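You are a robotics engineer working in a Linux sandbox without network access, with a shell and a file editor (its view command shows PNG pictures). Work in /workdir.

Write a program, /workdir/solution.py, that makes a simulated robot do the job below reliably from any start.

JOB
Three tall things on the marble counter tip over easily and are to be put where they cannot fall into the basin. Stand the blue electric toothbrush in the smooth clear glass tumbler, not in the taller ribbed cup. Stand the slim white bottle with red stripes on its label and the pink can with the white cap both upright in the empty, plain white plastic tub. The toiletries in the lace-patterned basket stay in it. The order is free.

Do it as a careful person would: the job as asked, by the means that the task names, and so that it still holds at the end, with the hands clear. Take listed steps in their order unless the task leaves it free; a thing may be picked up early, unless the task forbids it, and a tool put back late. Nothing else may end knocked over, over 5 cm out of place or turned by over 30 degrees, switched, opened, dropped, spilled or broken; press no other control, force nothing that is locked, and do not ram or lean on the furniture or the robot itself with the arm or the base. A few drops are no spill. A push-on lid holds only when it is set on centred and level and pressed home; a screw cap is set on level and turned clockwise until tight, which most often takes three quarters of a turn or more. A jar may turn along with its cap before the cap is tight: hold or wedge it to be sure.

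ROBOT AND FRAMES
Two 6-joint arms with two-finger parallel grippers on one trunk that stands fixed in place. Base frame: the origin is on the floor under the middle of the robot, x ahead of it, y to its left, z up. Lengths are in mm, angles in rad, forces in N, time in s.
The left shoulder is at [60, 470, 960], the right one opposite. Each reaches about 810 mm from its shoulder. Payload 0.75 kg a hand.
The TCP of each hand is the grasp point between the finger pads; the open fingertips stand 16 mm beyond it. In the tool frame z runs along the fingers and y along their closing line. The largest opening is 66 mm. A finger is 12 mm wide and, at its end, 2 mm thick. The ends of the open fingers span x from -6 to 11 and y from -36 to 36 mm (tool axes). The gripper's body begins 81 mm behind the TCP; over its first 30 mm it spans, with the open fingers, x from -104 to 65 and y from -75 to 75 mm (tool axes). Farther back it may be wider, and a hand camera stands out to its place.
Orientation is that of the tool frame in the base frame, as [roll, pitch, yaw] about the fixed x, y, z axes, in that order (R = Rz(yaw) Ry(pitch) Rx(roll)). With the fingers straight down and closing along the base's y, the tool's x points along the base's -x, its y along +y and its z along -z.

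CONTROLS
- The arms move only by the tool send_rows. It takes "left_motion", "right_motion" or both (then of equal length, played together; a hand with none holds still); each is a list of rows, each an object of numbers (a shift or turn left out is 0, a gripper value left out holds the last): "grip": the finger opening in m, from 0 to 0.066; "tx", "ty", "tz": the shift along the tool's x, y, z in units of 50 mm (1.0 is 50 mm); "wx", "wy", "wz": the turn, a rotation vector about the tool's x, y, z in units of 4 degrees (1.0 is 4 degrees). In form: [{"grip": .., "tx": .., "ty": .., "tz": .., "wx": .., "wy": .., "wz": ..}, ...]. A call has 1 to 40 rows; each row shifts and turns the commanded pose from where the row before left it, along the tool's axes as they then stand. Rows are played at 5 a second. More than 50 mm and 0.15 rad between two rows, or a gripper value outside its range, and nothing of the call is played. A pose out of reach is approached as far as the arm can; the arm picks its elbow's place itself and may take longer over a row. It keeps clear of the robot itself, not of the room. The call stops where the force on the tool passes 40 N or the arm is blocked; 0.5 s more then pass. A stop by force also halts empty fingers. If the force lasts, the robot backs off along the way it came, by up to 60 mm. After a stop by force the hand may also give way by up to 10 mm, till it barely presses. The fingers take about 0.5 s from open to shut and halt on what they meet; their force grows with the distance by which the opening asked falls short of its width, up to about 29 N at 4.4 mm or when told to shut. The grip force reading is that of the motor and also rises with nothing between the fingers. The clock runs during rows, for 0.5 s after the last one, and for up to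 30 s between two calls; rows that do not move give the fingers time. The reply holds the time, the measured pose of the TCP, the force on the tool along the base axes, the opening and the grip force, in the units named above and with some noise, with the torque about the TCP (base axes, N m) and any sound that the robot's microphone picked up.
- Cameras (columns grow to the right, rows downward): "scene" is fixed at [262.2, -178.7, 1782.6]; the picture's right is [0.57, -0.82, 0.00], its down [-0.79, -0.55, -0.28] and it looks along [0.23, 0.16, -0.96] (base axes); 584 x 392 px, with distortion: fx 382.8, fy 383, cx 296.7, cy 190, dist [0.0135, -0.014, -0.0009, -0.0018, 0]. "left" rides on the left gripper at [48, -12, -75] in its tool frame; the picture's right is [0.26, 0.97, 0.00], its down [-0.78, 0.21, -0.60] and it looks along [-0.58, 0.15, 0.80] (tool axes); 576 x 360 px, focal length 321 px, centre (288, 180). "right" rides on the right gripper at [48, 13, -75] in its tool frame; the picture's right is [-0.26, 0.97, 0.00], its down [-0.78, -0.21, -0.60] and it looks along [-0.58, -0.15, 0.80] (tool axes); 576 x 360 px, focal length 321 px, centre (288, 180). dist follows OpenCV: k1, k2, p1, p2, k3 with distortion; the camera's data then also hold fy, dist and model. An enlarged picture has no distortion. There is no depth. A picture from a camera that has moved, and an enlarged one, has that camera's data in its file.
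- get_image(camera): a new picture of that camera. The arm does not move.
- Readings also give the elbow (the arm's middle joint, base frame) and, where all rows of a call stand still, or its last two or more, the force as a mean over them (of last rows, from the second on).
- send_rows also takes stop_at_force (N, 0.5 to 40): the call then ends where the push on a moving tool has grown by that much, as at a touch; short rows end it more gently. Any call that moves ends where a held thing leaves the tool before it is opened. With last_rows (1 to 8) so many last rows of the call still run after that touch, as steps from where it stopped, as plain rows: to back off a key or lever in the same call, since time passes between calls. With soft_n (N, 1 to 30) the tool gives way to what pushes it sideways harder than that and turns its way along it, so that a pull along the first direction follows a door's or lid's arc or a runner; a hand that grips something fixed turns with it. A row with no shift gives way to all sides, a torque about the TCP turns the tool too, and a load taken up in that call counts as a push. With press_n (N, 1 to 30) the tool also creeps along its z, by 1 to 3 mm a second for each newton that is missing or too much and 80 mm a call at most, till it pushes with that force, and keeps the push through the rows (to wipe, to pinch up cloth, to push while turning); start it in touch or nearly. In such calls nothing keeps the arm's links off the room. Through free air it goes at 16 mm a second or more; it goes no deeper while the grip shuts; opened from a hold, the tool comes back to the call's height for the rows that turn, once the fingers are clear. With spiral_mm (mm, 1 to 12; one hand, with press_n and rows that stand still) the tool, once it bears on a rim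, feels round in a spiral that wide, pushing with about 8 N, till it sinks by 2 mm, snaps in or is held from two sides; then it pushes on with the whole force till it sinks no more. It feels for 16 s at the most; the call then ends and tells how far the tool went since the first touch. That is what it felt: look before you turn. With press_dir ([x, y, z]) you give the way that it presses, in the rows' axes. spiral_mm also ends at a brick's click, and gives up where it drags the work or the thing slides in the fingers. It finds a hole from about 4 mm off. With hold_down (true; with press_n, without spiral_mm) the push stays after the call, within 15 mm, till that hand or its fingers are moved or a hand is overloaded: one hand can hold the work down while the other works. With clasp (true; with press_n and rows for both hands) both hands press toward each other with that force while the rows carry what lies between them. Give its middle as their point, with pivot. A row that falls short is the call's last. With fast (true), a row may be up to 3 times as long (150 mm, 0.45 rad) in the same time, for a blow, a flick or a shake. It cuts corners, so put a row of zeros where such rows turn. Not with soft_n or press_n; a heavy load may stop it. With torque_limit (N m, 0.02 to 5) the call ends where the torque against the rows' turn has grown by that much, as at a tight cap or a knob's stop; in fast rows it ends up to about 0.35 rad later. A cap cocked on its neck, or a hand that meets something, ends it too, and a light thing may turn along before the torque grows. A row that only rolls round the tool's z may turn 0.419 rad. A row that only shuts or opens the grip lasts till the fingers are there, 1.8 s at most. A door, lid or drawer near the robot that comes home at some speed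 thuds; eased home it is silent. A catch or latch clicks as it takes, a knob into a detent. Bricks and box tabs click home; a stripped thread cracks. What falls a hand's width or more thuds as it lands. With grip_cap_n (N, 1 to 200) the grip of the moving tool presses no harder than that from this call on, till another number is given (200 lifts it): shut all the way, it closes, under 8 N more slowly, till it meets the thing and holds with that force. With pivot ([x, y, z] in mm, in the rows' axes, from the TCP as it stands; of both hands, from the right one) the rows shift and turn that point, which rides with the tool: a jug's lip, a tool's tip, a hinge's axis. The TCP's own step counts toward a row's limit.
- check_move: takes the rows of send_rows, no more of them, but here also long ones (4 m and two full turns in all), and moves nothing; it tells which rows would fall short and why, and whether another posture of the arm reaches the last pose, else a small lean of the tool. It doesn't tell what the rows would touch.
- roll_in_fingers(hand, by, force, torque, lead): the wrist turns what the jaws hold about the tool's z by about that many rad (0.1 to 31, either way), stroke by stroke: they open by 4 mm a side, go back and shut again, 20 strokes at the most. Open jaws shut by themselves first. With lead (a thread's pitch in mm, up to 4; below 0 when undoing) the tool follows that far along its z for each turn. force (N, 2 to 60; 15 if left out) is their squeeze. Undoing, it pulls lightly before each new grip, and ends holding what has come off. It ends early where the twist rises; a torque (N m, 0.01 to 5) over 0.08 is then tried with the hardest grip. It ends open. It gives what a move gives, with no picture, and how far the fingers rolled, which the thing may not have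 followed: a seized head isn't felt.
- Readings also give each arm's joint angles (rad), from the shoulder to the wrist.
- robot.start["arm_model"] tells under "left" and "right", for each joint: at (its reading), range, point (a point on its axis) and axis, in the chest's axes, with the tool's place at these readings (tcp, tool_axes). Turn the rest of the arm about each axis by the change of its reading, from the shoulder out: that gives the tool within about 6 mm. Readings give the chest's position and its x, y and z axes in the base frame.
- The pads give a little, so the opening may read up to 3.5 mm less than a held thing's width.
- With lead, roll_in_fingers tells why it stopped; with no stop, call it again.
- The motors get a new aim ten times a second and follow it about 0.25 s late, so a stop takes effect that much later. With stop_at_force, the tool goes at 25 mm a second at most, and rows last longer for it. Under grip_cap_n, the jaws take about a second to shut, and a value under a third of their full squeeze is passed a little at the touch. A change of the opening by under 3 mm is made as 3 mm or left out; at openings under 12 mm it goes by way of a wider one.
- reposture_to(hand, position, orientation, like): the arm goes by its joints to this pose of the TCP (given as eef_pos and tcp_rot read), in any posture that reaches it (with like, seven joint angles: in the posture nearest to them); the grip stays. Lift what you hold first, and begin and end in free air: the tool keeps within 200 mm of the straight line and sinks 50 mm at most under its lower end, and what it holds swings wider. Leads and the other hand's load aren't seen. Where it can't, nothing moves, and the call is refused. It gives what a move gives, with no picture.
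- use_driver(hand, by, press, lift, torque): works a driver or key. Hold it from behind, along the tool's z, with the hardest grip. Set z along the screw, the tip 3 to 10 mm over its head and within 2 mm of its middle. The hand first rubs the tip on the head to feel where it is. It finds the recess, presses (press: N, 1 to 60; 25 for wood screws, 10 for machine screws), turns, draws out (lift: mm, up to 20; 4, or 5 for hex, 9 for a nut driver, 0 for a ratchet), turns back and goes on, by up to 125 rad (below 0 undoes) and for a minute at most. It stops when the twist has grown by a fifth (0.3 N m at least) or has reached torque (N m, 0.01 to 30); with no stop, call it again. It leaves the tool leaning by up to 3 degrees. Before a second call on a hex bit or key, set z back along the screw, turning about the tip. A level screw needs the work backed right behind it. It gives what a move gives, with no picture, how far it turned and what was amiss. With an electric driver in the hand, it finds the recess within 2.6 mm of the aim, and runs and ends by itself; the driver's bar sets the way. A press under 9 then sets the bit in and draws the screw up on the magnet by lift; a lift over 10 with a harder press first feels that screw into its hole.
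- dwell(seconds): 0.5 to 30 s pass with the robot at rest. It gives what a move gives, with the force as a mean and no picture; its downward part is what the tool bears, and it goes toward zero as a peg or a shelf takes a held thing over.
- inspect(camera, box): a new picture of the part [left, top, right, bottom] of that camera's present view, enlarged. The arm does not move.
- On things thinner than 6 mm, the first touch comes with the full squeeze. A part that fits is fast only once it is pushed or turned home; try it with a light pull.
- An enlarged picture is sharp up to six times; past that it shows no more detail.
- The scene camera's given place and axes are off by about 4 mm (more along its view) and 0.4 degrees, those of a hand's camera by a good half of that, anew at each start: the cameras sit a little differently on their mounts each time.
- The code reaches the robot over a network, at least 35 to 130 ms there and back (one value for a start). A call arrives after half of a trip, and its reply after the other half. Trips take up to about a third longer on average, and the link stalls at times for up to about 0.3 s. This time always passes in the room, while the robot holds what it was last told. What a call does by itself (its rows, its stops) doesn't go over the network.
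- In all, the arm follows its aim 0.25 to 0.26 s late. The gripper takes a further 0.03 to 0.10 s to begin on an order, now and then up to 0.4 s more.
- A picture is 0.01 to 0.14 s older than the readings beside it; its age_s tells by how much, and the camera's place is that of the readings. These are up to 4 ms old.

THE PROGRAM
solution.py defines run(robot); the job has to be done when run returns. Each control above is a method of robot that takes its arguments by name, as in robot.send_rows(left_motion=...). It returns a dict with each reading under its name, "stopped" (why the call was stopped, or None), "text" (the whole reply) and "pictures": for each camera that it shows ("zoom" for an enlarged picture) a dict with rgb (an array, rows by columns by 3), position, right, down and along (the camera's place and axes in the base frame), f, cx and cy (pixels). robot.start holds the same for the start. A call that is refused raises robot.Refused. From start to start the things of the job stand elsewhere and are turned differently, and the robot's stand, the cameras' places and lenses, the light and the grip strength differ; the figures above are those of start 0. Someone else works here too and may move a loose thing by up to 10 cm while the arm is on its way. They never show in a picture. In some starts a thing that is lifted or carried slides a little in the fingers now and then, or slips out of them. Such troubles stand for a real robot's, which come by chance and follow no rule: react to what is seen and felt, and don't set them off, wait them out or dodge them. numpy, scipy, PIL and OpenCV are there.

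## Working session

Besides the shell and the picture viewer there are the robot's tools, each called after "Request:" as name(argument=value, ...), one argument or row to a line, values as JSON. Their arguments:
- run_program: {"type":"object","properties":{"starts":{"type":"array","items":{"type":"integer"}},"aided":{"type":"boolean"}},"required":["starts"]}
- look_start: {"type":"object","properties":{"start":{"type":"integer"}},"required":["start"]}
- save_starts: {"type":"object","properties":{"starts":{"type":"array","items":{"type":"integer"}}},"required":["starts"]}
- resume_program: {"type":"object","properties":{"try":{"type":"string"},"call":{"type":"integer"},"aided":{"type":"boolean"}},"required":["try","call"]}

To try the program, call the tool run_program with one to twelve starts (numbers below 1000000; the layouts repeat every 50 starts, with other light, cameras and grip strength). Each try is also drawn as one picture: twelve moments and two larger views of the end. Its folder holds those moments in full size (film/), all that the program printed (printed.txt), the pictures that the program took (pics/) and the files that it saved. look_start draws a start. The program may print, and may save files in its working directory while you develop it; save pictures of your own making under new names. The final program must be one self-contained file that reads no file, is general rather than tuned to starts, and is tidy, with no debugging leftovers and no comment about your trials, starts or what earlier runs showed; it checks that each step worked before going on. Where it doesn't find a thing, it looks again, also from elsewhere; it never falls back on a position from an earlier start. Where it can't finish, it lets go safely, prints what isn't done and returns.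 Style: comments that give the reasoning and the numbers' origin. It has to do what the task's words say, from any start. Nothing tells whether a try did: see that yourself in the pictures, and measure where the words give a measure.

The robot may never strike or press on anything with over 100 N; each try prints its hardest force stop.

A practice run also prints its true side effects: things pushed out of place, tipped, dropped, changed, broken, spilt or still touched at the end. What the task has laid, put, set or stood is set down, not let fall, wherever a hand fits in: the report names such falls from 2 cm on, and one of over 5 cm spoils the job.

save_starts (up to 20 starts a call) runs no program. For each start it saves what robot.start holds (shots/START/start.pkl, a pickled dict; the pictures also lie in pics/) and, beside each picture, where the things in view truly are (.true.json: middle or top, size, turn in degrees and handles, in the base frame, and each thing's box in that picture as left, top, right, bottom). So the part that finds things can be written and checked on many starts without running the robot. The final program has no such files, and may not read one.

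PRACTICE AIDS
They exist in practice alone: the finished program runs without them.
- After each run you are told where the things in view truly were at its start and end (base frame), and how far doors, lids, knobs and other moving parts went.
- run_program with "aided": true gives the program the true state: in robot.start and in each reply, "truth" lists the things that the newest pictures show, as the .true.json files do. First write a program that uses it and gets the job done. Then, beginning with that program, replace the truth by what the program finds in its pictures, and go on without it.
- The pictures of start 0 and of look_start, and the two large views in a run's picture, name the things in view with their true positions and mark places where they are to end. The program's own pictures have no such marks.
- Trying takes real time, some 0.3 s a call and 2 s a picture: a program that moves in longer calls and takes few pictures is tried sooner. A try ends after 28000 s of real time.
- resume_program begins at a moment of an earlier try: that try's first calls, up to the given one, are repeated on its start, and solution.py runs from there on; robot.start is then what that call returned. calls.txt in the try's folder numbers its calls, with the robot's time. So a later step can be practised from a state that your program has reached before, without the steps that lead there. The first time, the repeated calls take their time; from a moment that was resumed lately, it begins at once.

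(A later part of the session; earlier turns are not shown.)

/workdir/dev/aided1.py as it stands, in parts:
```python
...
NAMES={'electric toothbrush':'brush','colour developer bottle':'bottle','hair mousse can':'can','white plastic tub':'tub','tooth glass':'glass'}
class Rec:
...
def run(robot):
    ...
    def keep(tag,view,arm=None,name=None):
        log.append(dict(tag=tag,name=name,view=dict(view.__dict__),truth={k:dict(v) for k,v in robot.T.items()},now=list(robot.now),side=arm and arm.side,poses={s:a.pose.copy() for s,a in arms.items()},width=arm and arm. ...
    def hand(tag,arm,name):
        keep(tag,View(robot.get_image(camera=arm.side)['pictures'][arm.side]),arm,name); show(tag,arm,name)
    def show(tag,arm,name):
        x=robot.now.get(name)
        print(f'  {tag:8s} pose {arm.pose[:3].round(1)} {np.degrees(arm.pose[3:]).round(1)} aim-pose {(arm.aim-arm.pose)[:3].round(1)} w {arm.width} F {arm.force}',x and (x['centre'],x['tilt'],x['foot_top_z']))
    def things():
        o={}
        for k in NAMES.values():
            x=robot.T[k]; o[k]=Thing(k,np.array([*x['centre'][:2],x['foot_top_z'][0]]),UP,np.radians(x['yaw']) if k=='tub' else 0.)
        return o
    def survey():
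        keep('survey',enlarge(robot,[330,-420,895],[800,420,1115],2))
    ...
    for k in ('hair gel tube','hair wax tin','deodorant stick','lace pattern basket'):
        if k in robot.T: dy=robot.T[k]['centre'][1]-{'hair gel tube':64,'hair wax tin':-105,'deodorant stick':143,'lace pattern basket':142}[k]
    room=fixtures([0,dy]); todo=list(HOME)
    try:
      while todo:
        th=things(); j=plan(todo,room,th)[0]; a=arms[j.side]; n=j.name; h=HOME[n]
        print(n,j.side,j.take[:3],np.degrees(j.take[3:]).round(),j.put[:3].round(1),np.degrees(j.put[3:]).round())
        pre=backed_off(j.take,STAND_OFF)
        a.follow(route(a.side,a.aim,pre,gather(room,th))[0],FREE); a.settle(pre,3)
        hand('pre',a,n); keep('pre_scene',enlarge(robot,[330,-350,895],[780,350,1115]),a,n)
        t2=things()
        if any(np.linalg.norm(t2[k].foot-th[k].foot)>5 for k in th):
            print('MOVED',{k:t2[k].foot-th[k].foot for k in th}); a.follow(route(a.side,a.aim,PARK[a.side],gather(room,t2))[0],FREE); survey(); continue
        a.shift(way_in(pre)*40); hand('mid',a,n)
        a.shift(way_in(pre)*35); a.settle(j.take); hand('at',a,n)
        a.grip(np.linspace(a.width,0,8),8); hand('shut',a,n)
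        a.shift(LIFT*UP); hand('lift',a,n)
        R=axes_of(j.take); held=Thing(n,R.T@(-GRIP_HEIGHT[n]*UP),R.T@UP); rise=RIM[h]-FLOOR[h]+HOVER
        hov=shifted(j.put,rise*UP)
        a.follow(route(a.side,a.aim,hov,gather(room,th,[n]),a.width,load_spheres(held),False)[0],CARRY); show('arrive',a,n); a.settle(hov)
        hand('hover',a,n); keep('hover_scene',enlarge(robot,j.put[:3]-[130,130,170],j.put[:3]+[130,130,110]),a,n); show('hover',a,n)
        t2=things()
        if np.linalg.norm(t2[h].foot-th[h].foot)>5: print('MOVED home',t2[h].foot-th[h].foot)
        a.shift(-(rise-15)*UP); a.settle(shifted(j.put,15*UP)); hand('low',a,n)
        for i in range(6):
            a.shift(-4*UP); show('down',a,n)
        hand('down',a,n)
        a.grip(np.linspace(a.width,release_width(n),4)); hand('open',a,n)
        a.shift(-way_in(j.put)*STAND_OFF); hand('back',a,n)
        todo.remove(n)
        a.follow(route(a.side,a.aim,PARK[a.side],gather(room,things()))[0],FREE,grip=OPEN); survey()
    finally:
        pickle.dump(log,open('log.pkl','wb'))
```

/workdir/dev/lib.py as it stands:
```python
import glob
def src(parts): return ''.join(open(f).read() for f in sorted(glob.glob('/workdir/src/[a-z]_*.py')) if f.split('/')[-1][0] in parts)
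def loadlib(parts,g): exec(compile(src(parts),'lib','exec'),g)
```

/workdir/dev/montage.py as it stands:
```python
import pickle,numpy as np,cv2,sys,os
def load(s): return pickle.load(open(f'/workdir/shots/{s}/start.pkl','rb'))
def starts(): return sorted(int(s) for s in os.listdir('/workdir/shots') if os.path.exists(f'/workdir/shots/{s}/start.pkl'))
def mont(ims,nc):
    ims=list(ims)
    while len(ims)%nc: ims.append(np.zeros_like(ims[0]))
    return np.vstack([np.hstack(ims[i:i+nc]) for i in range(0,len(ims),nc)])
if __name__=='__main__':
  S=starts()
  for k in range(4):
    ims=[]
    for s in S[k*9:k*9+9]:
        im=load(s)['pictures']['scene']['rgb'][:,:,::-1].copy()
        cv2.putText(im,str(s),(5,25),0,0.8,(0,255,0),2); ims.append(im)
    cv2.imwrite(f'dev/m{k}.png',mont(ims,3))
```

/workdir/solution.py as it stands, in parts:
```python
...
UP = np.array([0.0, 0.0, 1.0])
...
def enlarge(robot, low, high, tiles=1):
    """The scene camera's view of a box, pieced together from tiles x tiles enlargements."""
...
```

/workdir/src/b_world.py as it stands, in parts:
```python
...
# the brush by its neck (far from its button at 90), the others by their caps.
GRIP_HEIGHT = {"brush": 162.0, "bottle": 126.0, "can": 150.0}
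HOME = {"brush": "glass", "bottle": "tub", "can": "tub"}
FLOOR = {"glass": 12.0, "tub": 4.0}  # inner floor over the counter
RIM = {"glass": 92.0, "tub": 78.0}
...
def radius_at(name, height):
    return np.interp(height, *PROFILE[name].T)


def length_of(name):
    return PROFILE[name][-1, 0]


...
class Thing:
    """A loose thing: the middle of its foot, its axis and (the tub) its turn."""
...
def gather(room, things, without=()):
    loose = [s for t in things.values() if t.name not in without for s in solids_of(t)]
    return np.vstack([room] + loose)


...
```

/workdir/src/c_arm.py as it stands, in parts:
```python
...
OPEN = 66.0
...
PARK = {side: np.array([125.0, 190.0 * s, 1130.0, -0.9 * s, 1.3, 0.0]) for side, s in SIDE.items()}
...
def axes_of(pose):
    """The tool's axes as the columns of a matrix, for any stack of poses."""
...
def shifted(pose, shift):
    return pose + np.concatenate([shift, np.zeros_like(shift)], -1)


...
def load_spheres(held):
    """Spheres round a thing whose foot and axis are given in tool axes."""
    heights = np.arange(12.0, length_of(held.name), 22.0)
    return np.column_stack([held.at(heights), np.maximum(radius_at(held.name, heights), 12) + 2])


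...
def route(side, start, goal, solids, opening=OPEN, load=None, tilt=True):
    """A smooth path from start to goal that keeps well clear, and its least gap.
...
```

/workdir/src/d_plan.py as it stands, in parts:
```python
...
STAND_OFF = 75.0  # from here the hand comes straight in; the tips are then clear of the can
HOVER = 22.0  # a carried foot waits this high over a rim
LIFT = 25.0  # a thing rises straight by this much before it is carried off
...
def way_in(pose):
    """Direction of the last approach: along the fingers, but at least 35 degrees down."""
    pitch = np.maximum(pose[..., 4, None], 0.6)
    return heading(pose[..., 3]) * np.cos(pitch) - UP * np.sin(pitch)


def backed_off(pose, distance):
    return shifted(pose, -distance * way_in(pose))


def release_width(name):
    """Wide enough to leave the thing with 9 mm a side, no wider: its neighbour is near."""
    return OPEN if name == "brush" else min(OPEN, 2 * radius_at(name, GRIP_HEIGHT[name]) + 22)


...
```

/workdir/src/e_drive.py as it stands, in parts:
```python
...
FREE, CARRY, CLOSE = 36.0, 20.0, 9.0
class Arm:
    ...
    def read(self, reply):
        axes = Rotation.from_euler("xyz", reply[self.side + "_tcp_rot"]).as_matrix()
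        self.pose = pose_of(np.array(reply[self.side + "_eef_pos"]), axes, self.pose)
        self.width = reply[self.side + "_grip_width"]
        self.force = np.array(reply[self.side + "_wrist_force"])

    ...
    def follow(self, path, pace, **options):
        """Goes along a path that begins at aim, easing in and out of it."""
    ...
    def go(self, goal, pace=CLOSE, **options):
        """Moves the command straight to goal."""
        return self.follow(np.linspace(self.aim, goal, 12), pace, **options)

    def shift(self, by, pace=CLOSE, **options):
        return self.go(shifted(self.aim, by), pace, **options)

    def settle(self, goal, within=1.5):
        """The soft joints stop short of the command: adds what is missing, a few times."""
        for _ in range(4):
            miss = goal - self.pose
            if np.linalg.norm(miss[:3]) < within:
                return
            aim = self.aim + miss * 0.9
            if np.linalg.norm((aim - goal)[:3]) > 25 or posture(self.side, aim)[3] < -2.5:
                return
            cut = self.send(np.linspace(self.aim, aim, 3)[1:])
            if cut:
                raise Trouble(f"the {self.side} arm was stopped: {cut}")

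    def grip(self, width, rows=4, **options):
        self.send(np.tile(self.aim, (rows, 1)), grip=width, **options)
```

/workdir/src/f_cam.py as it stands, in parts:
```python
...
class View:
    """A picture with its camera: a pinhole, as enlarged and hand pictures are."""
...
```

Request:
run_program(
  starts=[0],
  aided=true,
)

```text
start 0: the program ran to its end; ended at 142 s after 132 calls; force stops 0; side effects: none; picture: runs/006_start0/film.png
truly, at the start (base frame, mm): electric toothbrush middle [409.0, -196.0, 1002.0], turned 86.0 degrees; tooth glass top [593.0, -194.0, 907.0], turned 0.0 degrees; colour developer bottle middle [572.0, 104.0, 966.0], turned 161.0 degrees; white plastic tub top [436.0, -54.0, 899.0], turned -110.0 degrees; hair mousse can middle [630.0, -105.0, 985.0], turned 41.0 degrees; electric toothbrush head middle [421.0, -197.0, 1103.0], turned to -0.0 degrees (shut 0.0, open 360.0); white plastic tub middle [436.0, -54.0, 934.0], turned -110.0 degrees; tooth glass middle [593.0, -194.0, 941.0], turned 0.0 degrees; hair gel tube middle [712.0, 64.0, 1015.0], turned -135.0 degrees; deodorant stick middle [714.0, 143.0, 985.0], turned -110.0 degrees
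truly, at the end (base frame, mm): electric toothbrush middle [593.0, -196.0, 1014.0], turned 79.0 degrees; tooth glass top [593.0, -194.0, 907.0], turned 0.0 degrees; colour developer bottle middle [463.0, -51.0, 970.0], turned 131.0 degrees; hair mousse can middle [403.0, -60.0, 989.0], turned 33.0 degrees; white plastic tub middle [436.0, -54.0, 934.0], turned -110.0 degrees
truly, parts that move: electric toothbrush head turns from 0 (shut) to 360 (open) degrees: -0 at the start, -0 to -0 on the way, -0 at the end; basin hot tap turns from 0 (shut) to 180 (open) degrees: 0 at the start, 0 to 0 on the way, 0 at the end; basin plug slides from 0 (shut) to 8 (open) mm: 8 at the start, 8 to 8 on the way, 8 at the end; basin plug rod slides from 0 (shut) to 20 (open) mm: -0 at the start, -0 to -0 on the way, -0 at the end
([409.0, -196.0, 1002.0], 0, [895.0, 1110.0])
  at       pose [ 410.9 -195.1 1056.7] [59.6 35.9 -0.3] aim-pose [-0.4  0.5  6. ] w 65.7 F [5.4 0.9 0.8] ([409.0, -196.0, 1002.0], 0, [895.0, 1110.0])
  shut     pose [ 410.8 -194.9 1057.1] [59.6 35.9 -0.4] aim-pose [-0.3  0.3  5.6] w 9.7 F [1.6 1.  0.5] ([411.0, -198.0, 1003.0], 2, [895.0, 1111.0])
  lift     pose [ 411.  -195.1 1070.8] [60.1 37.   0.7] aim-pose [-0.5  0.5 16.9] w 9.7 F [  1.   1. -11.] ([410.0, -198.0, 1017.0], 2, [909.0, 1125.0])
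  arrive   pose [ 589.1 -192.2 1165.6] [53.  37.1  0.2] aim-pose [ 3.9 -1.8  5.4] w 9.7 F [-21.4  -6.4 -11.6] ([588.0, -196.0, 1111.0], 2, [1003.0, 1219.0])
  hover    pose [ 592.8 -193.9 1171.7] [52.3 36.  -0.3] aim-pose [ 3.7 -1.7  4.2] w 9.7 F [-23.1  -6.  -12.2] ([593.0, -197.0, 1117.0], 1, [1009.0, 1225.0])
  hover    pose [ 592.8 -193.9 1171.7] [52.3 36.  -0.3] aim-pose [ 3.7 -1.7  4.2] w 9.7 F [-23.1  -6.  -12.2] ([593.0, -197.0, 1117.0], 1, [1009.0, 1225.0])
  low      pose [ 594.2 -195.7 1079.3] [52.3 36.5  0.2] aim-pose [-4.4 -0.6 27.8] w 9.7 F [ 9.3  2.2 -4.3] ([594.0, -199.0, 1025.0], 2, [917.0, 1133.0])
  down     pose [ 593.8 -195.5 1080. ] [52.3 36.1 -0. ] aim-pose [-4.  -0.8 23.1] w 9.7 F [21.8  7.2  2.9] ([594.0, -198.0, 1026.0], 2, [918.0, 1134.0])
  down     pose [ 594.1 -195.5 1079.2] [52.3 35.9 -0.1] aim-pose [-4.3 -0.8 19.9] w 9.7 F [20.7  6.6  2.7] ([595.0, -198.0, 1025.0], 2, [917.0, 1133.0])
  down     pose [ 593.3 -195.4 1075.1] [52.4 36.  -0.1] aim-pose [-3.5 -0.8 20. ] w 9.7 F [20.4  7.   2.2] ([594.0, -198.0, 1021.0], 2, [913.0, 1129.0])
  down     pose [ 593.6 -195.3 1073.2] [52.2 35.7 -0.2] aim-pose [-3.8 -0.9 17.9] w 9.7 F [18.2  5.6  2.9] ([594.0, -198.0, 1019.0], 2, [911.0, 1127.0])
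  down     pose [ 592.9 -195.5 1069.3] [52.2 35.7 -0.4] aim-pose [-3.1 -0.8 17.8] w 9.7 F [18.4  5.4  3.2] ([594.0, -199.0, 1015.0], 2, [907.0, 1123.0])
  down     pose [ 592.8 -195.4 1068.9] [52.  35.1 -0.3] aim-pose [-3.  -0.8 14.2] w 9.7 F [20.2  5.5  4.5] ([594.0, -198.0, 1015.0], 2, [907.0, 1123.0])
  down     pose [ 592.8 -195.4 1068.9] [52.  35.1 -0.3] aim-pose [-3.  -0.8 14.2] w 9.7 F [20.2  5.5  4.5] ([594.0, -198.0, 1015.0], 2, [907.0, 1123.0])
  open     pose [ 592.6 -195.  1069. ] [52.1 35.  -0.3] aim-pose [-2.8 -1.2 14.1] w 65.8 F [2.9 2.4 1.6] ([593.0, -196.0, 1014.0], 0, [907.0, 1122.0])
  back     pose [ 556.8 -242.5 1112.4] [51.7 35.  -0.4] aim-pose [-4.  -1.9 14.8] w 65.8 F [18.2  5.6  2.5] ([593.0, -196.0, 1014.0], 0, [907.0, 1122.0])
```

```bash
cd /workdir/runs/006_start0; head -52 printed.txt | cut -c1-190
```

```text
bottle left [ 572.  104. 1021.] [-7. 30.  0.] [ 467.8  -52.8 1025. ] [-30.  30.   0.]
  pre      pose [ 510.2  113.  1064.6] [-7.2 29.9 -0.1] aim-pose [ 3.2 -3.8 -2.4] w 65.9 F [-11.5  12.   -1.5] ([572.0, 104.0, 966.0], 0, [895.0, 1037.0])
  mid      pose [ 543.5  107.4 1043.7] [-7.4 29.9 -0.2] aim-pose [ 2.6 -2.5 -4.1] w 65.9 F [-13.2  11.4  -2.1] ([572.0, 104.0, 966.0], 0, [895.0, 1037.0])
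  at       pose [ 572.9  103.6 1019.4] [-7.5 30.2  0.1] aim-pose [-0.1  0.5 -6.5] w 65.9 F [ 3.9 -2.6  2.9] ([572.0, 104.0, 966.0], 0, [895.0, 1037.0])
  shut     pose [ 572.   103.8 1018. ] [-7.4 30.3  0.3] aim-pose [ 0.8  0.3 -5.1] w 29.8 F [-5.9  6.4 -0.3] ([572.0, 108.0, 967.0], 3, [895.0, 1039.0])
  lift     pose [ 571.7  104.1 1026.1] [-6.8 31.7  1.5] aim-pose [ 1.1 -0.  11.8] w 29.8 F [-6.8  6.2 -6.4] ([571.0, 109.0, 975.0], 2, [903.0, 1046.0])
  arrive   pose [ 466.7  -50.  1119.7] [-29.5  30.9   0.7] aim-pose [ 1.1 -2.8  1.3] w 29.7 F [-12.7  22.6  -9.6] ([466.0, -46.0, 1067.0], 2, [995.0, 1139.0])
  hover    pose [ 468.6  -52.7 1121.1] [-29.8  30.3   0.2] aim-pose [ 0.2 -2.6  1.1] w 29.7 F [-11.9  19.4  -8.5] ([468.0, -50.0, 1068.0], 3, [996.0, 1141.0])
  hover    pose [ 468.6  -52.7 1121.1] [-29.8  30.3   0.2] aim-pose [ 0.2 -2.6  1.1] w 29.7 F [-11.9  19.4  -8.5] ([468.0, -50.0, 1069.0], 3, [996.0, 1141.0])
  low      pose [ 467.6  -53.2 1033.9] [-29.7  30.5   0.2] aim-pose [-2.6  0.2 19.3] w 29.7 F [ 0.6  0.2 -5.8] ([468.0, -48.0, 982.0], 3, [909.0, 1054.0])
  down     pose [ 466.2  -53.6 1031.1] [-30.1  30.5  -0.1] aim-pose [-1.2  0.6 18.1] w 29.7 F [ 11.5 -19.5   0.4] ([467.0, -49.0, 979.0], 3, [907.0, 1051.0])
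  down     pose [ 466.2  -53.6 1029.5] [-30.1  30.4  -0.2] aim-pose [-1.2  0.6 15.7] w 29.7 F [ 10.4 -18.1   0.2] ([467.0, -49.0, 977.0], 3, [905.0, 1050.0])
  down     pose [ 466.3  -53.6 1028.3] [-30.3  30.2  -0.3] aim-pose [-1.3  0.6 12.9] w 29.7 F [  9.4 -17.1   1.1] ([467.0, -49.0, 976.0], 3, [903.0, 1049.0])
  down     pose [ 465.9  -52.9 1024.4] [-30.2  30.1  -0.4] aim-pose [-0.9 -0.1 12.8] w 29.7 F [  9.3 -15.    0.9] ([467.0, -48.0, 972.0], 3, [900.0, 1045.0])
  down     pose [ 465.9  -52.7 1023.7] [-30.2  29.8  -0.5] aim-pose [-0.9 -0.3  9.5] w 29.5 F [  6.8 -13.1   1.8] ([467.0, -49.0, 971.0], 4, [899.0, 1044.0])
  down     pose [ 466.   -53.  1023.3] [-30.4  29.5  -0.6] aim-pose [-1.   0.   5.9] w 29.5 F [  8.  -13.6   3. ] ([467.0, -49.0, 971.0], 4, [898.0, 1044.0])
  down     pose [ 466.   -53.  1023.3] [-30.4  29.5  -0.6] aim-pose [-1.   0.   5.9] w 29.5 F [  8.  -13.6   3. ] ([467.0, -49.0, 971.0], 4, [898.0, 1044.0])
  open     pose [ 465.4  -53.3 1022.9] [-30.3  29.5  -0.8] aim-pose [-0.4  0.3  6.3] w 46.8 F [ 5.  -9.3  2.1] ([466.0, -53.0, 970.0], 0, [899.0, 1041.0])
  back     pose [ 414.1  -24.4 1055.7] [-30.   30.1  -0.2] aim-pose [-2.7  2.4 15.9] w 46.8 F [ 10.8 -17.1  -0.4] ([463.0, -51.0, 970.0], 0, [899.0, 1041.0])
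can right [ 630. -105. 1045.] [30. 42.  0.] [ 401.5  -55.3 1049. ] [22. 42.  0.]
  pre      pose [ 582.5 -133.1 1092.9] [29.5 42.2 -0.2] aim-pose [ 1.5 -0.4 -4. ] w 65.9 F [3.5 3.  6.6] ([630.0, -105.0, 985.0], 0, [895.0, 1075.0])
  mid      pose [ 606.5 -118.7 1060.4] [29.6 42.8 -0.1] aim-pose [3.3 0.1 1.7] w 65.9 F [-20.1 -12.3  -5.9] ([630.0, -105.0, 985.0], 0, [895.0, 1075.0])
  at       pose [ 631.7 -105.4 1042.3] [30.2 42.1  0. ] aim-pose [-2.   1.1  7.2] w 65.9 F [13.7  8.3  5.6] ([630.0, -105.0, 985.0], 0, [895.0, 1075.0])
  shut     pose [ 630.1 -104.1 1041.6] [30.1 42.3 -0.1] aim-pose [-0.4 -0.2  7.9] w 44.8 F [-7.5 -4.8  0.2] ([631.0, -107.0, 986.0], 1, [895.0, 1076.0])
  lift     pose [ 629.6 -105.2 1069.3] [29.9 42.1  0. ] aim-pose [0.1 0.9 5.2] w 44.8 F [-25.  -16.3 -12.1] ([630.0, -108.0, 1013.0], 1, [922.0, 1104.0])
  arrive   pose [ 399.2  -56.3 1147.1] [22.2 42.4 -0.3] aim-pose [ 2.3  1.  -2.1] w 44.8 F [-1.9 -1.8  2.3] ([399.0, -60.0, 1089.0], 1, [998.0, 1179.0])
  hover    pose [ 400.5  -54.7 1145.1] [22.2 42.  -0.4] aim-pose [ 3.   0.4 -2. ] w 44.8 F [-1.4  0.1  4.2] ([401.0, -58.0, 1087.0], 1, [997.0, 1177.0])
  hover    pose [ 400.5  -54.7 1145.1] [22.2 42.  -0.4] aim-pose [ 3.   0.4 -2. ] w 44.8 F [-1.4  0.1  4.2] ([401.0, -58.0, 1087.0], 1, [997.0, 1177.0])
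  low      pose [ 402.  -57. 1059.] [21.7 42.5 -0.5] aim-pose [ 0.5  1.  12.9] w 44.8 F [-0.9 -5.4 -7. ] ([403.0, -62.0, 1001.0], 1, [911.0, 1092.0])
  down     pose [ 402.2  -56.7 1060. ] [21.7 42.2 -0.3] aim-pose [0.3 0.7 7.9] w 44.8 F [4.3 7.7 1.6] ([403.0, -62.0, 1002.0], 1, [912.0, 1092.0])
  down     pose [ 402.   -56.5 1058.2] [21.9 42.  -0.3] aim-pose [0.5 0.5 5.7] w 44.8 F [5.4 8.5 4.5] ([404.0, -61.0, 1000.0], 1, [910.0, 1091.0])
  down     pose [ 401.3  -56.6 1053.2] [22.2 42.1 -0.2] aim-pose [1.2 0.6 6.7] w 44.8 F [4.7 9.  4.1] ([403.0, -61.0, 995.0], 1, [905.0, 1086.0])
  down     pose [ 401.4  -56.5 1052. ] [22.2 41.9 -0.1] aim-pose [1.1 0.5 3.9] w 44.8 F [3.8 7.6 4.6] ([403.0, -61.0, 994.0], 1, [904.0, 1085.0])
  down     pose [ 401.4  -56.9 1048.9] [22.4 41.7  0. ] aim-pose [1.1 0.9 3. ] w 44.8 F [3.4 6.8 3.6] ([403.0, -61.0, 991.0], 1, [901.0, 1081.0])
  down     pose [ 401.6  -56.4 1047.2] [22.4 41.3  0.1] aim-pose [0.9 0.4 0.7] w 44.8 F [2.1 4.1 6.4] ([404.0, -61.0, 989.0], 1, [899.0, 1080.0])
  down     pose [ 401.6  -56.4 1047.2] [22.4 41.3  0.1] aim-pose [0.9 0.4 0.7] w 44.8 F [2.1 4.1 6.4] ([404.0, -61.0, 989.0], 1, [899.0, 1080.0])
  open     pose [ 401.1  -56.5 1046.8] [22.6 41.5  0.2] aim-pose [1.4 0.5 1.1] w 65.7 F [0.4 1.8 1.7] ([403.0, -60.0, 989.0], 0, [899.0, 1079.0])
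  back     pose [ 352.5  -73.1 1087.3] [21.7 41.9 -0.6] aim-pose [-1.5 -4.3 10.8] w 65.7 F [ 7.1 14.7  1.9] ([403.0, -60.0, 989.0], 0, [899.0, 1079.0])
brush right [ 409. -196. 1057.] [60. 36.  0.] [ 593. -194. 1069.] [53. 36.  0.]
  pre      pose [ 377.9 -248.7 1099.8] [60.2 36.2 -0. ] aim-pose [ 3.7  0.7 -2.8] w 65.7 F [-4.7  0.   0.4] ([409.0, -196.0, 1002.0], 0, [895.0, 1110.0])
  mid      pose [ 393.7 -222.9 1072.2] [60.1 36.6  0.6] aim-pose [4.1 2.9 1.3] w 65.7 F [-8.4 -5.6 -1.9] ([409.0, -196.0, 1002.0], 0, [895.0, 1110.0])
  at       pose [ 410.9 -195.1 1056.7] [59.6 35.9 -0.3] aim-pose [-0.4  0.5  6. ] w 65.7 F [5.4 0.9 0.8] ([409.0, -196.0, 1002.0], 0, [895.0, 1110.0])
  shut     pose [ 410.8 -194.9 1057.1] [59.6 35.9 -0.4] aim-pose [-0.3  0.3  5.6] w 9.7 F [1.6 1.  0.5] ([411.0, -198.0, 1003.0], 2, [895.0, 1111.0])
  lift     pose [ 411.  -195.1 1070.8] [60.1 37.   0.7] aim-pose [-0.5  0.5 16.9] w 9.7 F [  1.   1. -11.] ([410.0, -198.0, 1017.0], 2, [909.0, 1125.0])
  arrive   pose [ 589.1 -192.2 1165.6] [53.  37.1  0.2] aim-pose [ 3.9 -1.8  5.4] w 9.7 F [-21.4  -6.4 -11.6] ([588.0, -196.0, 1111.0], 2, [1003.0, 1219.0])
  hover    pose [ 592.8 -193.9 1171.7] [52.3 36.  -0.3] aim-pose [ 3.7 -1.7  4.2] w 9.7 F [-23.1  -6.  -12.2] ([593.0, -197.0, 1117.0], 1, [1009.0, 1225.0])
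  hover    pose [ 592.8 -193.9 1171.7] [52.3 36.  -0.3] aim-pose [ 3.7 -1.7  4.2] w 9.7 F [-23.1  -6.  -12.2] ([593.0, -197.0, 1117.0], 1, [1009.0, 1225.0])
  low      pose [ 594.2 -195.7 1079.3] [52.3 36.5  0.2] aim-pose [-4.4 -0.6 27.8] w 9.7 F [ 9.3  2.2 -4.3] ([594.0, -199.0, 1025.0], 2, [917.0, 1133.0])
  down     pose [ 593.8 -195.5 1080. ] [52.3 36.1 -0. ] aim-pose [-4.  -0.8 23.1] w 9.7 F [21.8  7.2  2.9] ([594.0, -198.0, 1026.0], 2, [918.0, 1134.0])
  down     pose [ 594.1 -195.5 1079.2] [52.3 35.9 -0.1] aim-pose [-4.3 -0.8 19.9] w 9.7 F [20.7  6.6  2.7] ([595.0, -198.0, 1025.0], 2, [917.0, 1133.0])
  down     pose [ 593.3 -195.4 1075.1] [52.4 36.  -0.1] aim-pose [-3.5 -0.8 20. ] w 9.7 F [20.4  7.   2.2] ([594.0, -198.0, 1021.0], 2, [913.0, 1129.0])
  down     pose [ 593.6 -195.3 1073.2] [52.2 35.7 -0.2] aim-pose [-3.8 -0.9 17.9] w 9.7 F [18.2  5.6  2.9] ([594.0, -198.0, 1019.0], 2, [911.0, 1127.0])
```

View /workdir/runs/006_start0/film.png

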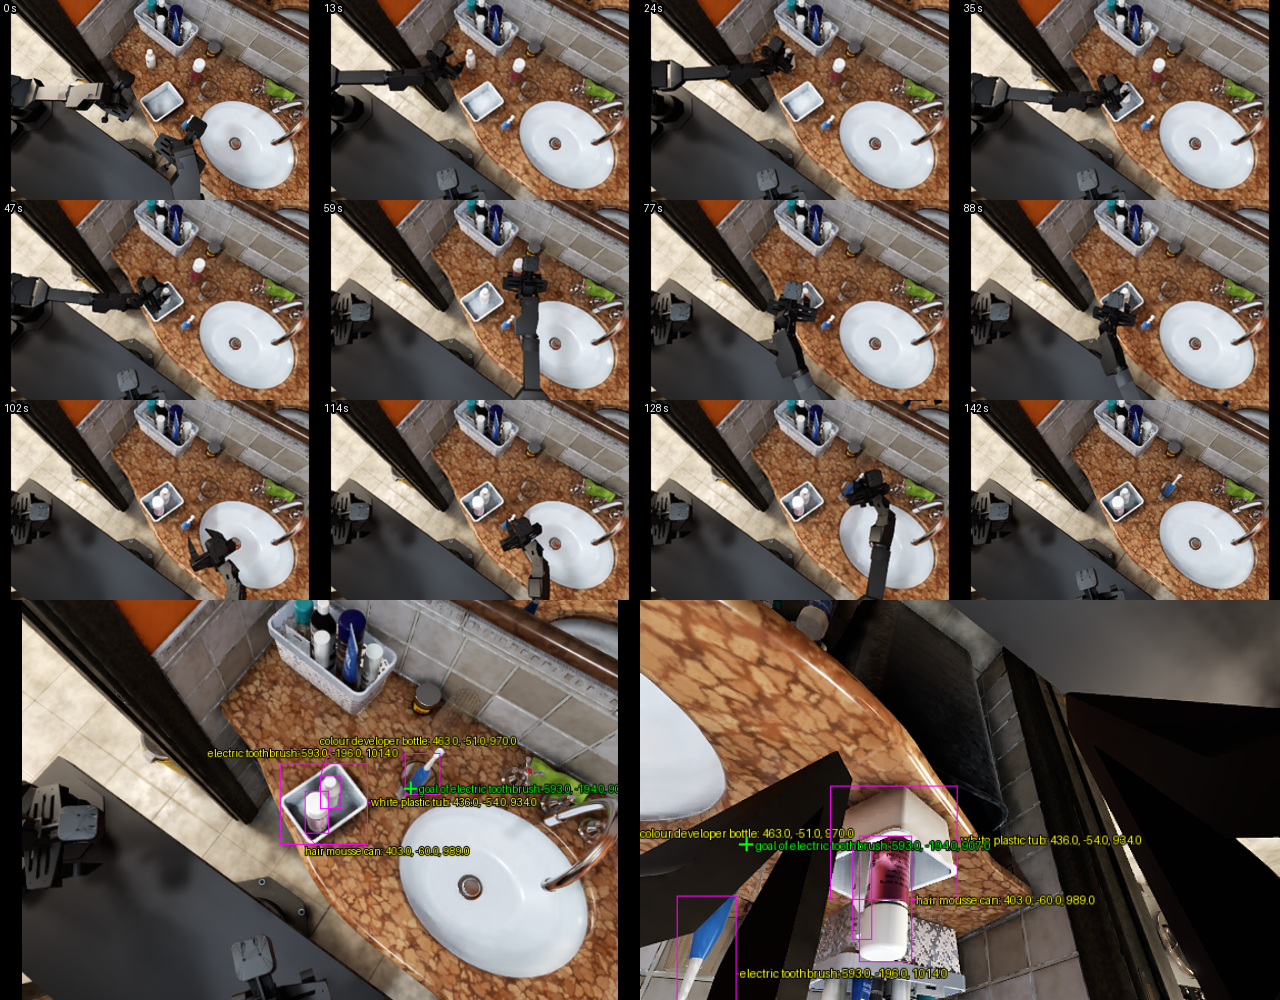

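```bash
cd /workdir/dev; cat > logs.py <<'E'
from lib import *; loadlib('abcdef',globals())
import pickle,glob
from montage import mont
def mk(d):
    v=View.__new__(View); v.__dict__.update(d); return v
def loadlog(n): 
    L=pickle.load(open(glob.glob(f'/workdir/runs/{n:03d}_*/log.pkl')[0],'rb'))
    for e in L: e['view']=mk(e['view'])
    return L
def fitto(rgb,w,h,txt=''):
    k=min(w/rgb.shape[1],h/rgb.shape[0]); x=cv2.resize(rgb[:,:,::-1],None,fx=k,fy=k,interpolation=cv2.INTER_AREA if k<1 else cv2.INTER_CUBIC)
    im=np.zeros((h,w,3),np.uint8); im[:x.shape[0],:x.shape[1]]=x[:h,:w]; cv2.putText(im,txt,(3,15),0,0.5,(0,255,0),1); return im
E
python3 - <<'E'
from logs import *
L=loadlog(6)
ims=[fitto(e['view'].rgb,384,240,e['tag']) for e in L if e['tag'] in('pre','at','shut','hover','down','hover_scene','pre_scene','back')]
cv2.imwrite('o.png',mont(ims,4))
print([e['view'].rgb.shape for e in L if e['tag']=='survey'])
E
```

```text
[(754, 1068, 3), (754, 1068, 3), (754, 1068, 3), (754, 1068, 3)]
```

View /workdir/dev/o.png

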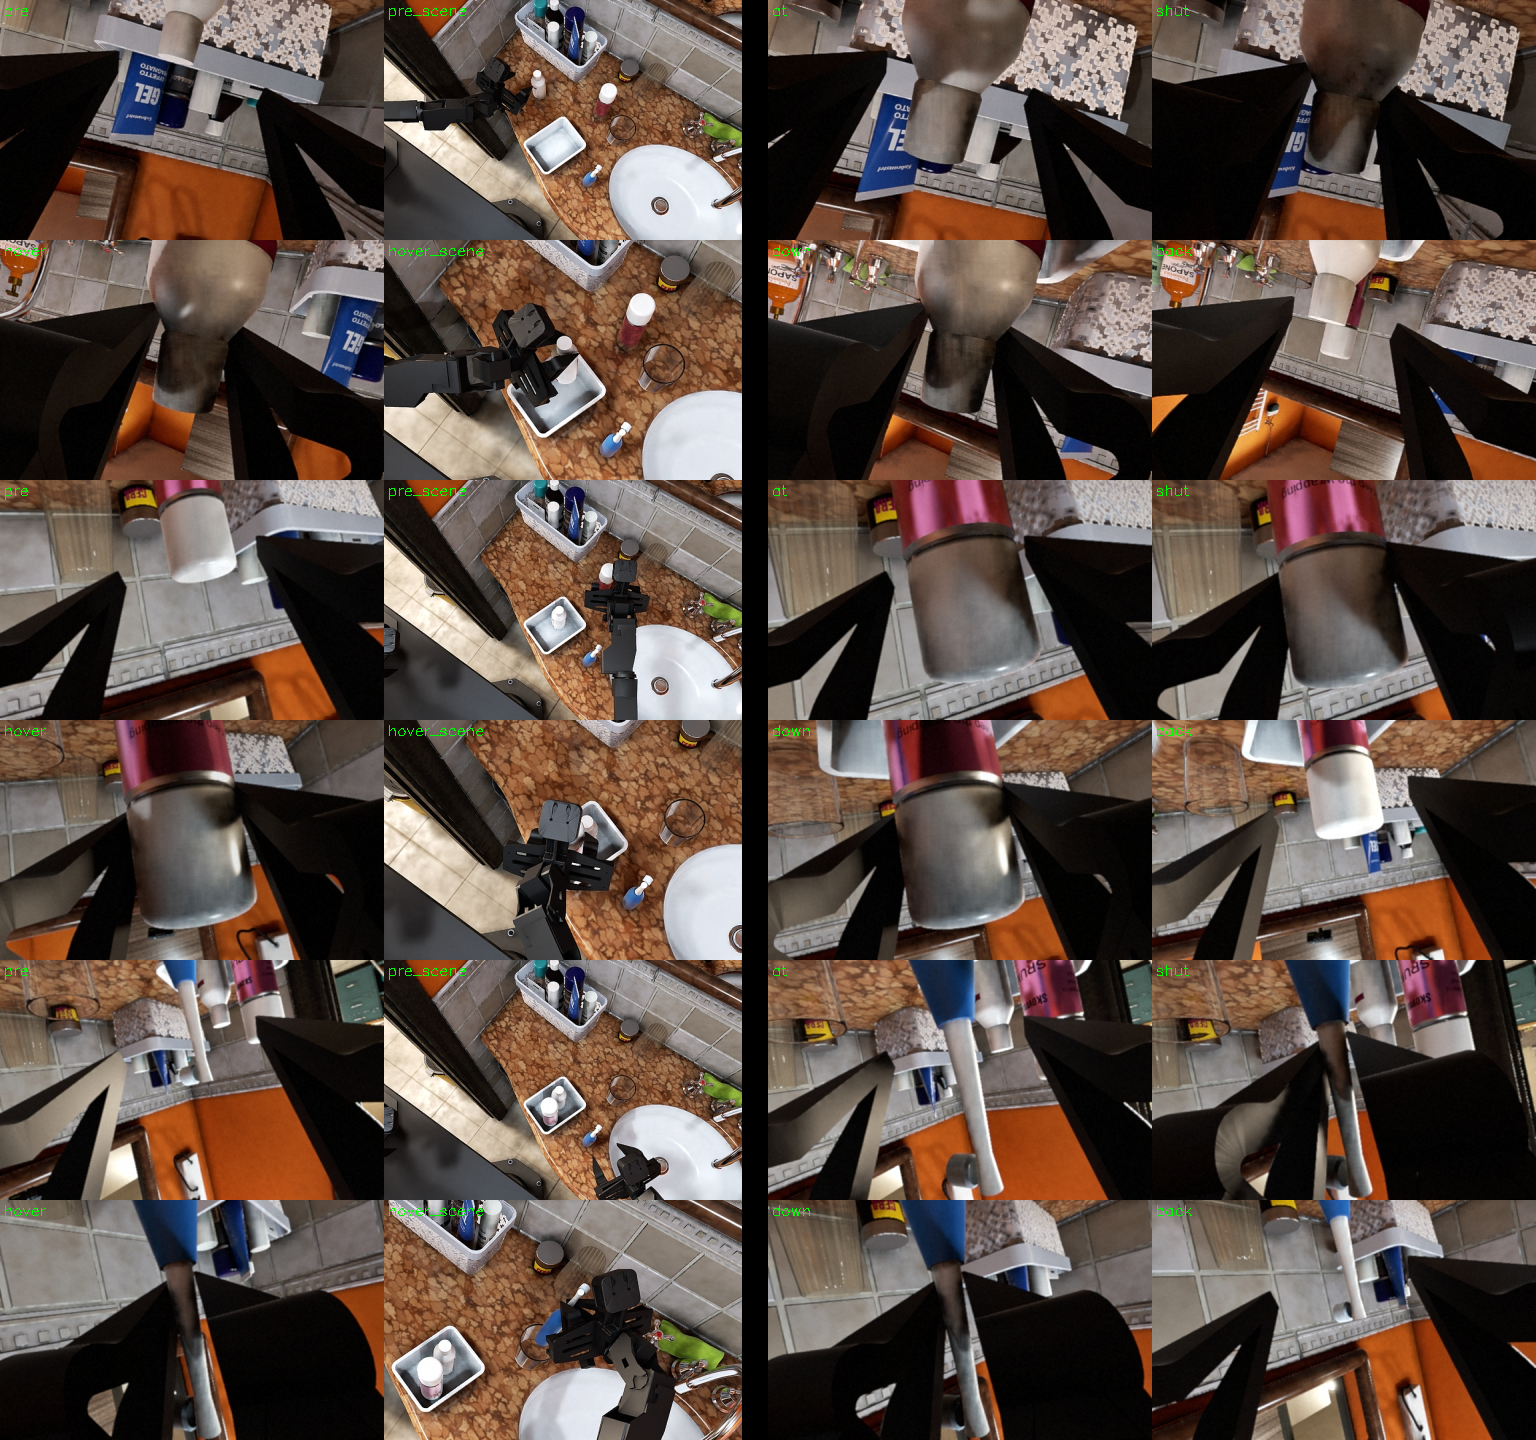

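```bash
cd /workdir; python3 - <<'E'
s=open('src/d_plan.py').read()
s=s.replace('''    """Direction of the last approach: along the fingers, but at least 35 degrees down."""
    pitch = np.maximum(pose[..., 4, None], 0.6)
''','''    """Direction of the last approach. At half the pitch, the camera sees the thing well."""
    pitch = pose[..., 4, None] / 2
''')
s=s.replace('2 * radius_at(name, GRIP_HEIGHT[name]) + 22)','2 * radius_at(name, GRIP_HEIGHT[name]) + 32)')
open('src/d_plan.py','w').write(s)
s=open('src/b_world.py').read()
s=s.replace('"bottle": 126.0','"bottle": 130.0')
open('src/b_world.py','w').write(s)
s=open('src/c_arm.py').read()
s=s.replace('heights = np.arange(12.0, length_of(held.name), 22.0)','heights = np.arange(18.0, length_of(held.name), 20.0)')
open('src/c_arm.py','w').write(s)
s=open('src/e_drive.py').read()
i=s.index('    def settle'); j=s.index('    def grip')
s=s[:i]+'''    def step_to(self, goal, pace=CLOSE, **options):
        """Moves by what is missing to goal.

        The soft joints rest up to 15 mm off the command, by much the same as long
        as the way goes on alike; so a few steps one after another end within 2 mm.
        """
        return self.go(self.aim + goal - self.pose, pace, **options)

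'''+s[j:]
open('src/e_drive.py','w').write(s)
s=open('dev/aided1.py').read()
i=s.index("        a.follow(route(a.side,a.aim,pre")
s=s[:i]+'''        a.follow(route(a.side,a.aim,pre,gather(room,th))[0],FREE)
        hand('pre',a,n); keep('pre_scene',enlarge(robot,[330,-350,895],[780,350,1115]),a,n)
        def moved(skip=None):
            t2=things(); m={k:(t2[k].foot-th[k].foot) for k in th if k!=skip and np.linalg.norm(t2[k].foot-th[k].foot)>8}
            if m: print('MOVED',m)
            return m
        if moved():
            a.follow(route(a.side,a.aim,PARK[a.side],gather(room,things()))[0],FREE); survey(); continue
        a.step_to(backed_off(j.take,42)); hand('mid',a,n)
        if moved():
            a.step_to(pre); a.follow(route(a.side,a.aim,PARK[a.side],gather(room,things()))[0],FREE); survey(); continue
        a.step_to(backed_off(j.take,16)); show('16',a,n); a.step_to(j.take); hand('at',a,n)
        if moved():
            a.step_to(pre); a.follow(route(a.side,a.aim,PARK[a.side],gather(room,things()))[0],FREE); survey(); continue
        a.grip(np.linspace(a.width,0,8),8); z0=a.pose[2]; show('shut',a,n)
        a.shift((LIFT+10)*UP); hand('lift',a,n); moved(n)
        R=axes_of(j.take); held=Thing(n,R.T@(-GRIP_HEIGHT[n]*UP),R.T@UP); rise=RIM[h]-FLOOR[h]+HOVER
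        j.put[2]=z0+FLOOR[h]
        hov=shifted(j.put,rise*UP)
        cut=a.follow(route(a.side,a.aim,hov,gather(room,th,[n]),a.width,load_spheres(held),False)[0],CARRY); show('arrive',a,n)
        hand('hover',a,n); keep('hover_scene',enlarge(robot,j.put[:3]-[130,130,170],j.put[:3]+[130,130,110]),a,n); show('hover',a,n)
        if cut or a.width<4:
            print('LOST',cut); a.grip(OPEN); a.follow(route(a.side,a.aim,PARK[a.side],gather(room,th,[n]))[0],FREE); survey(); print(robot.T[n])
            if robot.T[n]['tilt']>10: todo.remove(n)
            continue
        m=moved(n)
        if h in m:
            j.put[:2]+=m[h][:2]; a.step_to(shifted(j.put,rise*UP))
        for d in (rise-12,rise-45,22,9,2):
            a.step_to(shifted(j.put,d*UP)); show(f'd{d:.0f}',a,n)
        for i in range(2):
            a.shift(-4*UP); show('down',a,n)
        hand('down',a,n); moved(n)
        a.grip(np.linspace(a.width,release_width(n),4)); show('open',a,n)
        a.shift(-way_in(j.put)*STAND_OFF+8*UP); hand('back',a,n)
        todo.remove(n)
        a.follow(route(a.side,a.aim,PARK[a.side],gather(room,things()))[0],FREE,grip=OPEN); survey(); moved(n)
    finally:
        pickle.dump(log,open('log.pkl','wb'))
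        print('END',{k:(robot.T[k]['centre'],robot.T[k]['tilt']) for k in NAMES.values()})
'''
open('dev/aided1.py','w').write(s)
E
cat src/[a-f]_*.py dev/aided1.py > solution.py; cd dev; python3 tplan.py | awk '{print}' | cut -c1-150
```

```text
 0 | bottle l p30 y  -7 -30 g 66 38 r 54 19 54 | can    r p42 y  38  22 g 32 35 r 43 17 44 | brush  r p36 y  60  53 g 91 68 r 47 26 47 2s
 1 | bottle l p30 y   7 -15 g 67 38 r 54 19 54 | can    r p36 y  22  22 g 31 34 r 44 17 44 | brush  r p42 y  60  53 g 75 67 r 47 26 47 2s
 2 | brush  r p30 y   7   0 g 71 69 r 47 21 47 | bottle l p30 y  -7 -30 g 64 40 r 54 19 54 | can    l p36 y -15 -38 g 33 31 r 44 17 44 2s
 3 | bottle l p30 y   7 -22 g 47 43 r 54 19 54 | can    r p24 y   0  22 g 17 35 r 17 18 44 | brush  r p36 y  60  53 g 59 68 r 47 26 47 2s
 4 | brush  r p42 y  75  68 g 72 67 r 47 26 47 | bottle l p18 y  30 -30 g 19 30 r 53 19 53 | can    r p18 y  60  68 g 25 39 r 32 18 44 2s
 5 | bottle l p30 y  22  -7 g 51 43 r 54 19 54 | can    r p36 y  15  38 g 26 26 r 26 18 44 | brush  r p36 y  53  53 g 64 68 r 47 26 47 2s
 6 | bottle l p36 y  68  -7 g 21 43 r 54 19 54 | can    r p24 y  30  15 g 21 32 r 21 17 44 | brush  r p30 y  15   7 g 70 69 r 47 26 47 2s
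 7 | can    l p24 y -15 -15 g 48 48 r 44 18 44 | brush  r p30 y  68  60 g 63 69 r 47 26 47 | bottle l p36 y -22 -22 g 27 33 r 36 17 54 2s
 8 | can    r p24 y  45  30 g 24 35 r 44 18 35 | brush  r p36 y   7   0 g 88 68 r 47 26 47 | bottle l p24 y  30  -0 g 38 32 r 54 17 54 2s
 9 | bottle l p36 y  -7 -45 g 31 38 r 54 19 54 | can    r p18 y  45  75 g 24 44 r 34 17 44 | brush  r p42 y  38  15 g 67 54 r 47 26 47 2s
10 | can    r p18 y  -7  -7 g 25 41 r 44 18 44 | brush  r p42 y  53  53 g 71 59 r 47 26 47 | bottle l p24 y  22 -45 g 38 21 r 54 17 54 2s
11 | bottle l p24 y  15 -30 g 49 34 r 54 19 54 | can    r p24 y  60  60 g 32 29 r 41 17 44 | brush  r p36 y  53  53 g 65 68 r 47 26 47 2s
12 | brush  r p36 y   0  -7 g 71 68 r 47 26 47 | can    r p36 y  15  15 g 64 64 r 44 18 44 | bottle l p24 y   7 -30 g 66 32 r 54 17 54 3s
13 | brush  r p36 y  15   7 g 70 68 r 47 26 47 | can    l p18 y -22 -15 g 44 42 r 44 18 44 | bottle l p60 y -15 -53 g 44 30 r 51 17 54 2s
14 | bottle l p30 y  -0 -15 g 46 45 r 54 19 54 | can    r p24 y  68  90 g 34 30 r 44 18 44 | brush  r p42 y  75  68 g 77 67 r 47 26 47 2s
15 | brush  r p30 y   7   0 g 66 56 r 47 26 47 | can    r p12 y   0  22 g 19 30 r 32 18 44 | bottle l p18 y  22   7 g 45 22 r 49 17 53 2s
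16 | brush  r p24 y   7   7 g 66 70 r 47 20 47 | can    l p30 y  -7 -22 g 47 58 r 44 18 44 | bottle l p42 y  15 -15 g 62 34 r 54 17 54 2s
17 | brush  r p42 y   7   0 g 78 67 r 47 26 47 | can    r p24 y  15  15 g 39 48 r 44 18 44 | bottle l p30 y   7 -15 g 55 32 r 54 17 54 2s
18 | bottle l p18 y  15 -30 g 50 18 r 53 19 53 | can    r p18 y  60  60 g 22 26 r 26 18 44 | brush  r p36 y  60  53 g 56 68 r 47 20 47 2s
19 | can    l p18 y -22  -7 g 34 39 r 44 18 44 | brush  r p36 y  15   7 g 72 68 r 47 26 47 | bottle l p18 y  22  22 g 37 23 r 43 17 53 2s
20 | bottle l p36 y  -7 -15 g 43 44 r 54 19 54 | can    r p18 y  53  22 g 20 39 r 44 17 44 | brush  r p24 y   7   7 g 64 70 r 47 26 47 2s
21 | bottle l p30 y  38 -15 g 21 42 r 54 19 54 | can    r p24 y  38   7 g 24 19 r 38 18 44 | brush  r p36 y  68  60 g 76 68 r 47 26 47 2s
22 | can    r p30 y  60  82 g 42 42 r 44 18 44 | brush  r p42 y   7 -15 g 91 67 r 47 26 47 | bottle l p30 y -15 -30 g 45 32 r 54 17 54 2s
24 | can    r p30 y   7 -15 g 25 35 r 27 18 44 | brush  r p36 y  68  60 g 80 68 r 47 26 47 | bottle l p18 y  15 -22 g 27 32 r 53 17 53 2s
25 | can    r p12 y  45  90 g 30 18 r 44 18 24 | brush  r p42 y  15   7 g 70 67 r 47 26 47 | bottle l p42 y   7  -7 g 56 33 r 54 17 54 2s
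26 | can    r p18 y  53  15 g 18 42 r 18 18 44 | brush  r p36 y   7   7 g 63 68 r 47 24 47 | bottle l p42 y  22 -38 g 36 29 r 54 17 54 2s
27 | can    l p24 y -15  -7 g 46 48 r 44 18 44 | brush  r p30 y  15   7 g 80 69 r 47 26 47 | bottle l p48 y  -7 -15 g 39 36 r 54 17 54 2s
28 | can    r p18 y   0   7 g 28 40 r 44 18 44 | brush  r p36 y  53  53 g 93 68 r 47 26 47 | bottle l p18 y   7 -22 g 55 24 r 53 17 53 2s
29 | bottle l p30 y  -7 -38 g 52 38 r 54 19 54 | can    r p36 y  22   0 g 30 34 r 43 18 44 | brush  r p42 y  60  53 g 66 67 r 47 26 47 2s
30 | can    r p24 y  45  60 g 22 34 r 44 18 44 | brush  r p42 y   0 -22 g 86 67 r 47 26 47 | bottle r p24 y  15 -22 g 58 33 r 54 17 54 2s
31 | brush  r p30 y  22   7 g 77 69 r 47 16 47 | can    l p18 y -22 -15 g 36 42 r 44 18 44 | bottle l p54 y  -0 -53 g 37 29 r 48 17 54 2s
32 | bottle l p30 y  -7 -30 g 48 38 r 54 19 54 | brush  r p42 y  60  60 g 64 67 r 47 26 47 | can    l p30 y  -7 -22 g 36 44 r 44 17 44 2s
33 | brush  r p30 y  68  60 g 63 47 r 47 19 47 | bottle l p30 y -15 -22 g 36 43 r 54 19 54 | can    r p42 y   7  38 g 33 36 r 37 17 44 2s
34 | bottle l p30 y  -0 -22 g 45 38 r 54 19 54 | can    r p24 y  22   0 g 29 35 r 44 17 44 | brush  r p36 y  75  68 g 80 68 r 47 26 47 2s
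35 | bottle l p30 y   7 -15 g 53 45 r 54 19 54 | can    r p12 y  53  98 g 16 15 r 23 17 24 | brush  r p36 y  68  60 g 85 68 r 47 26 47 2s
```

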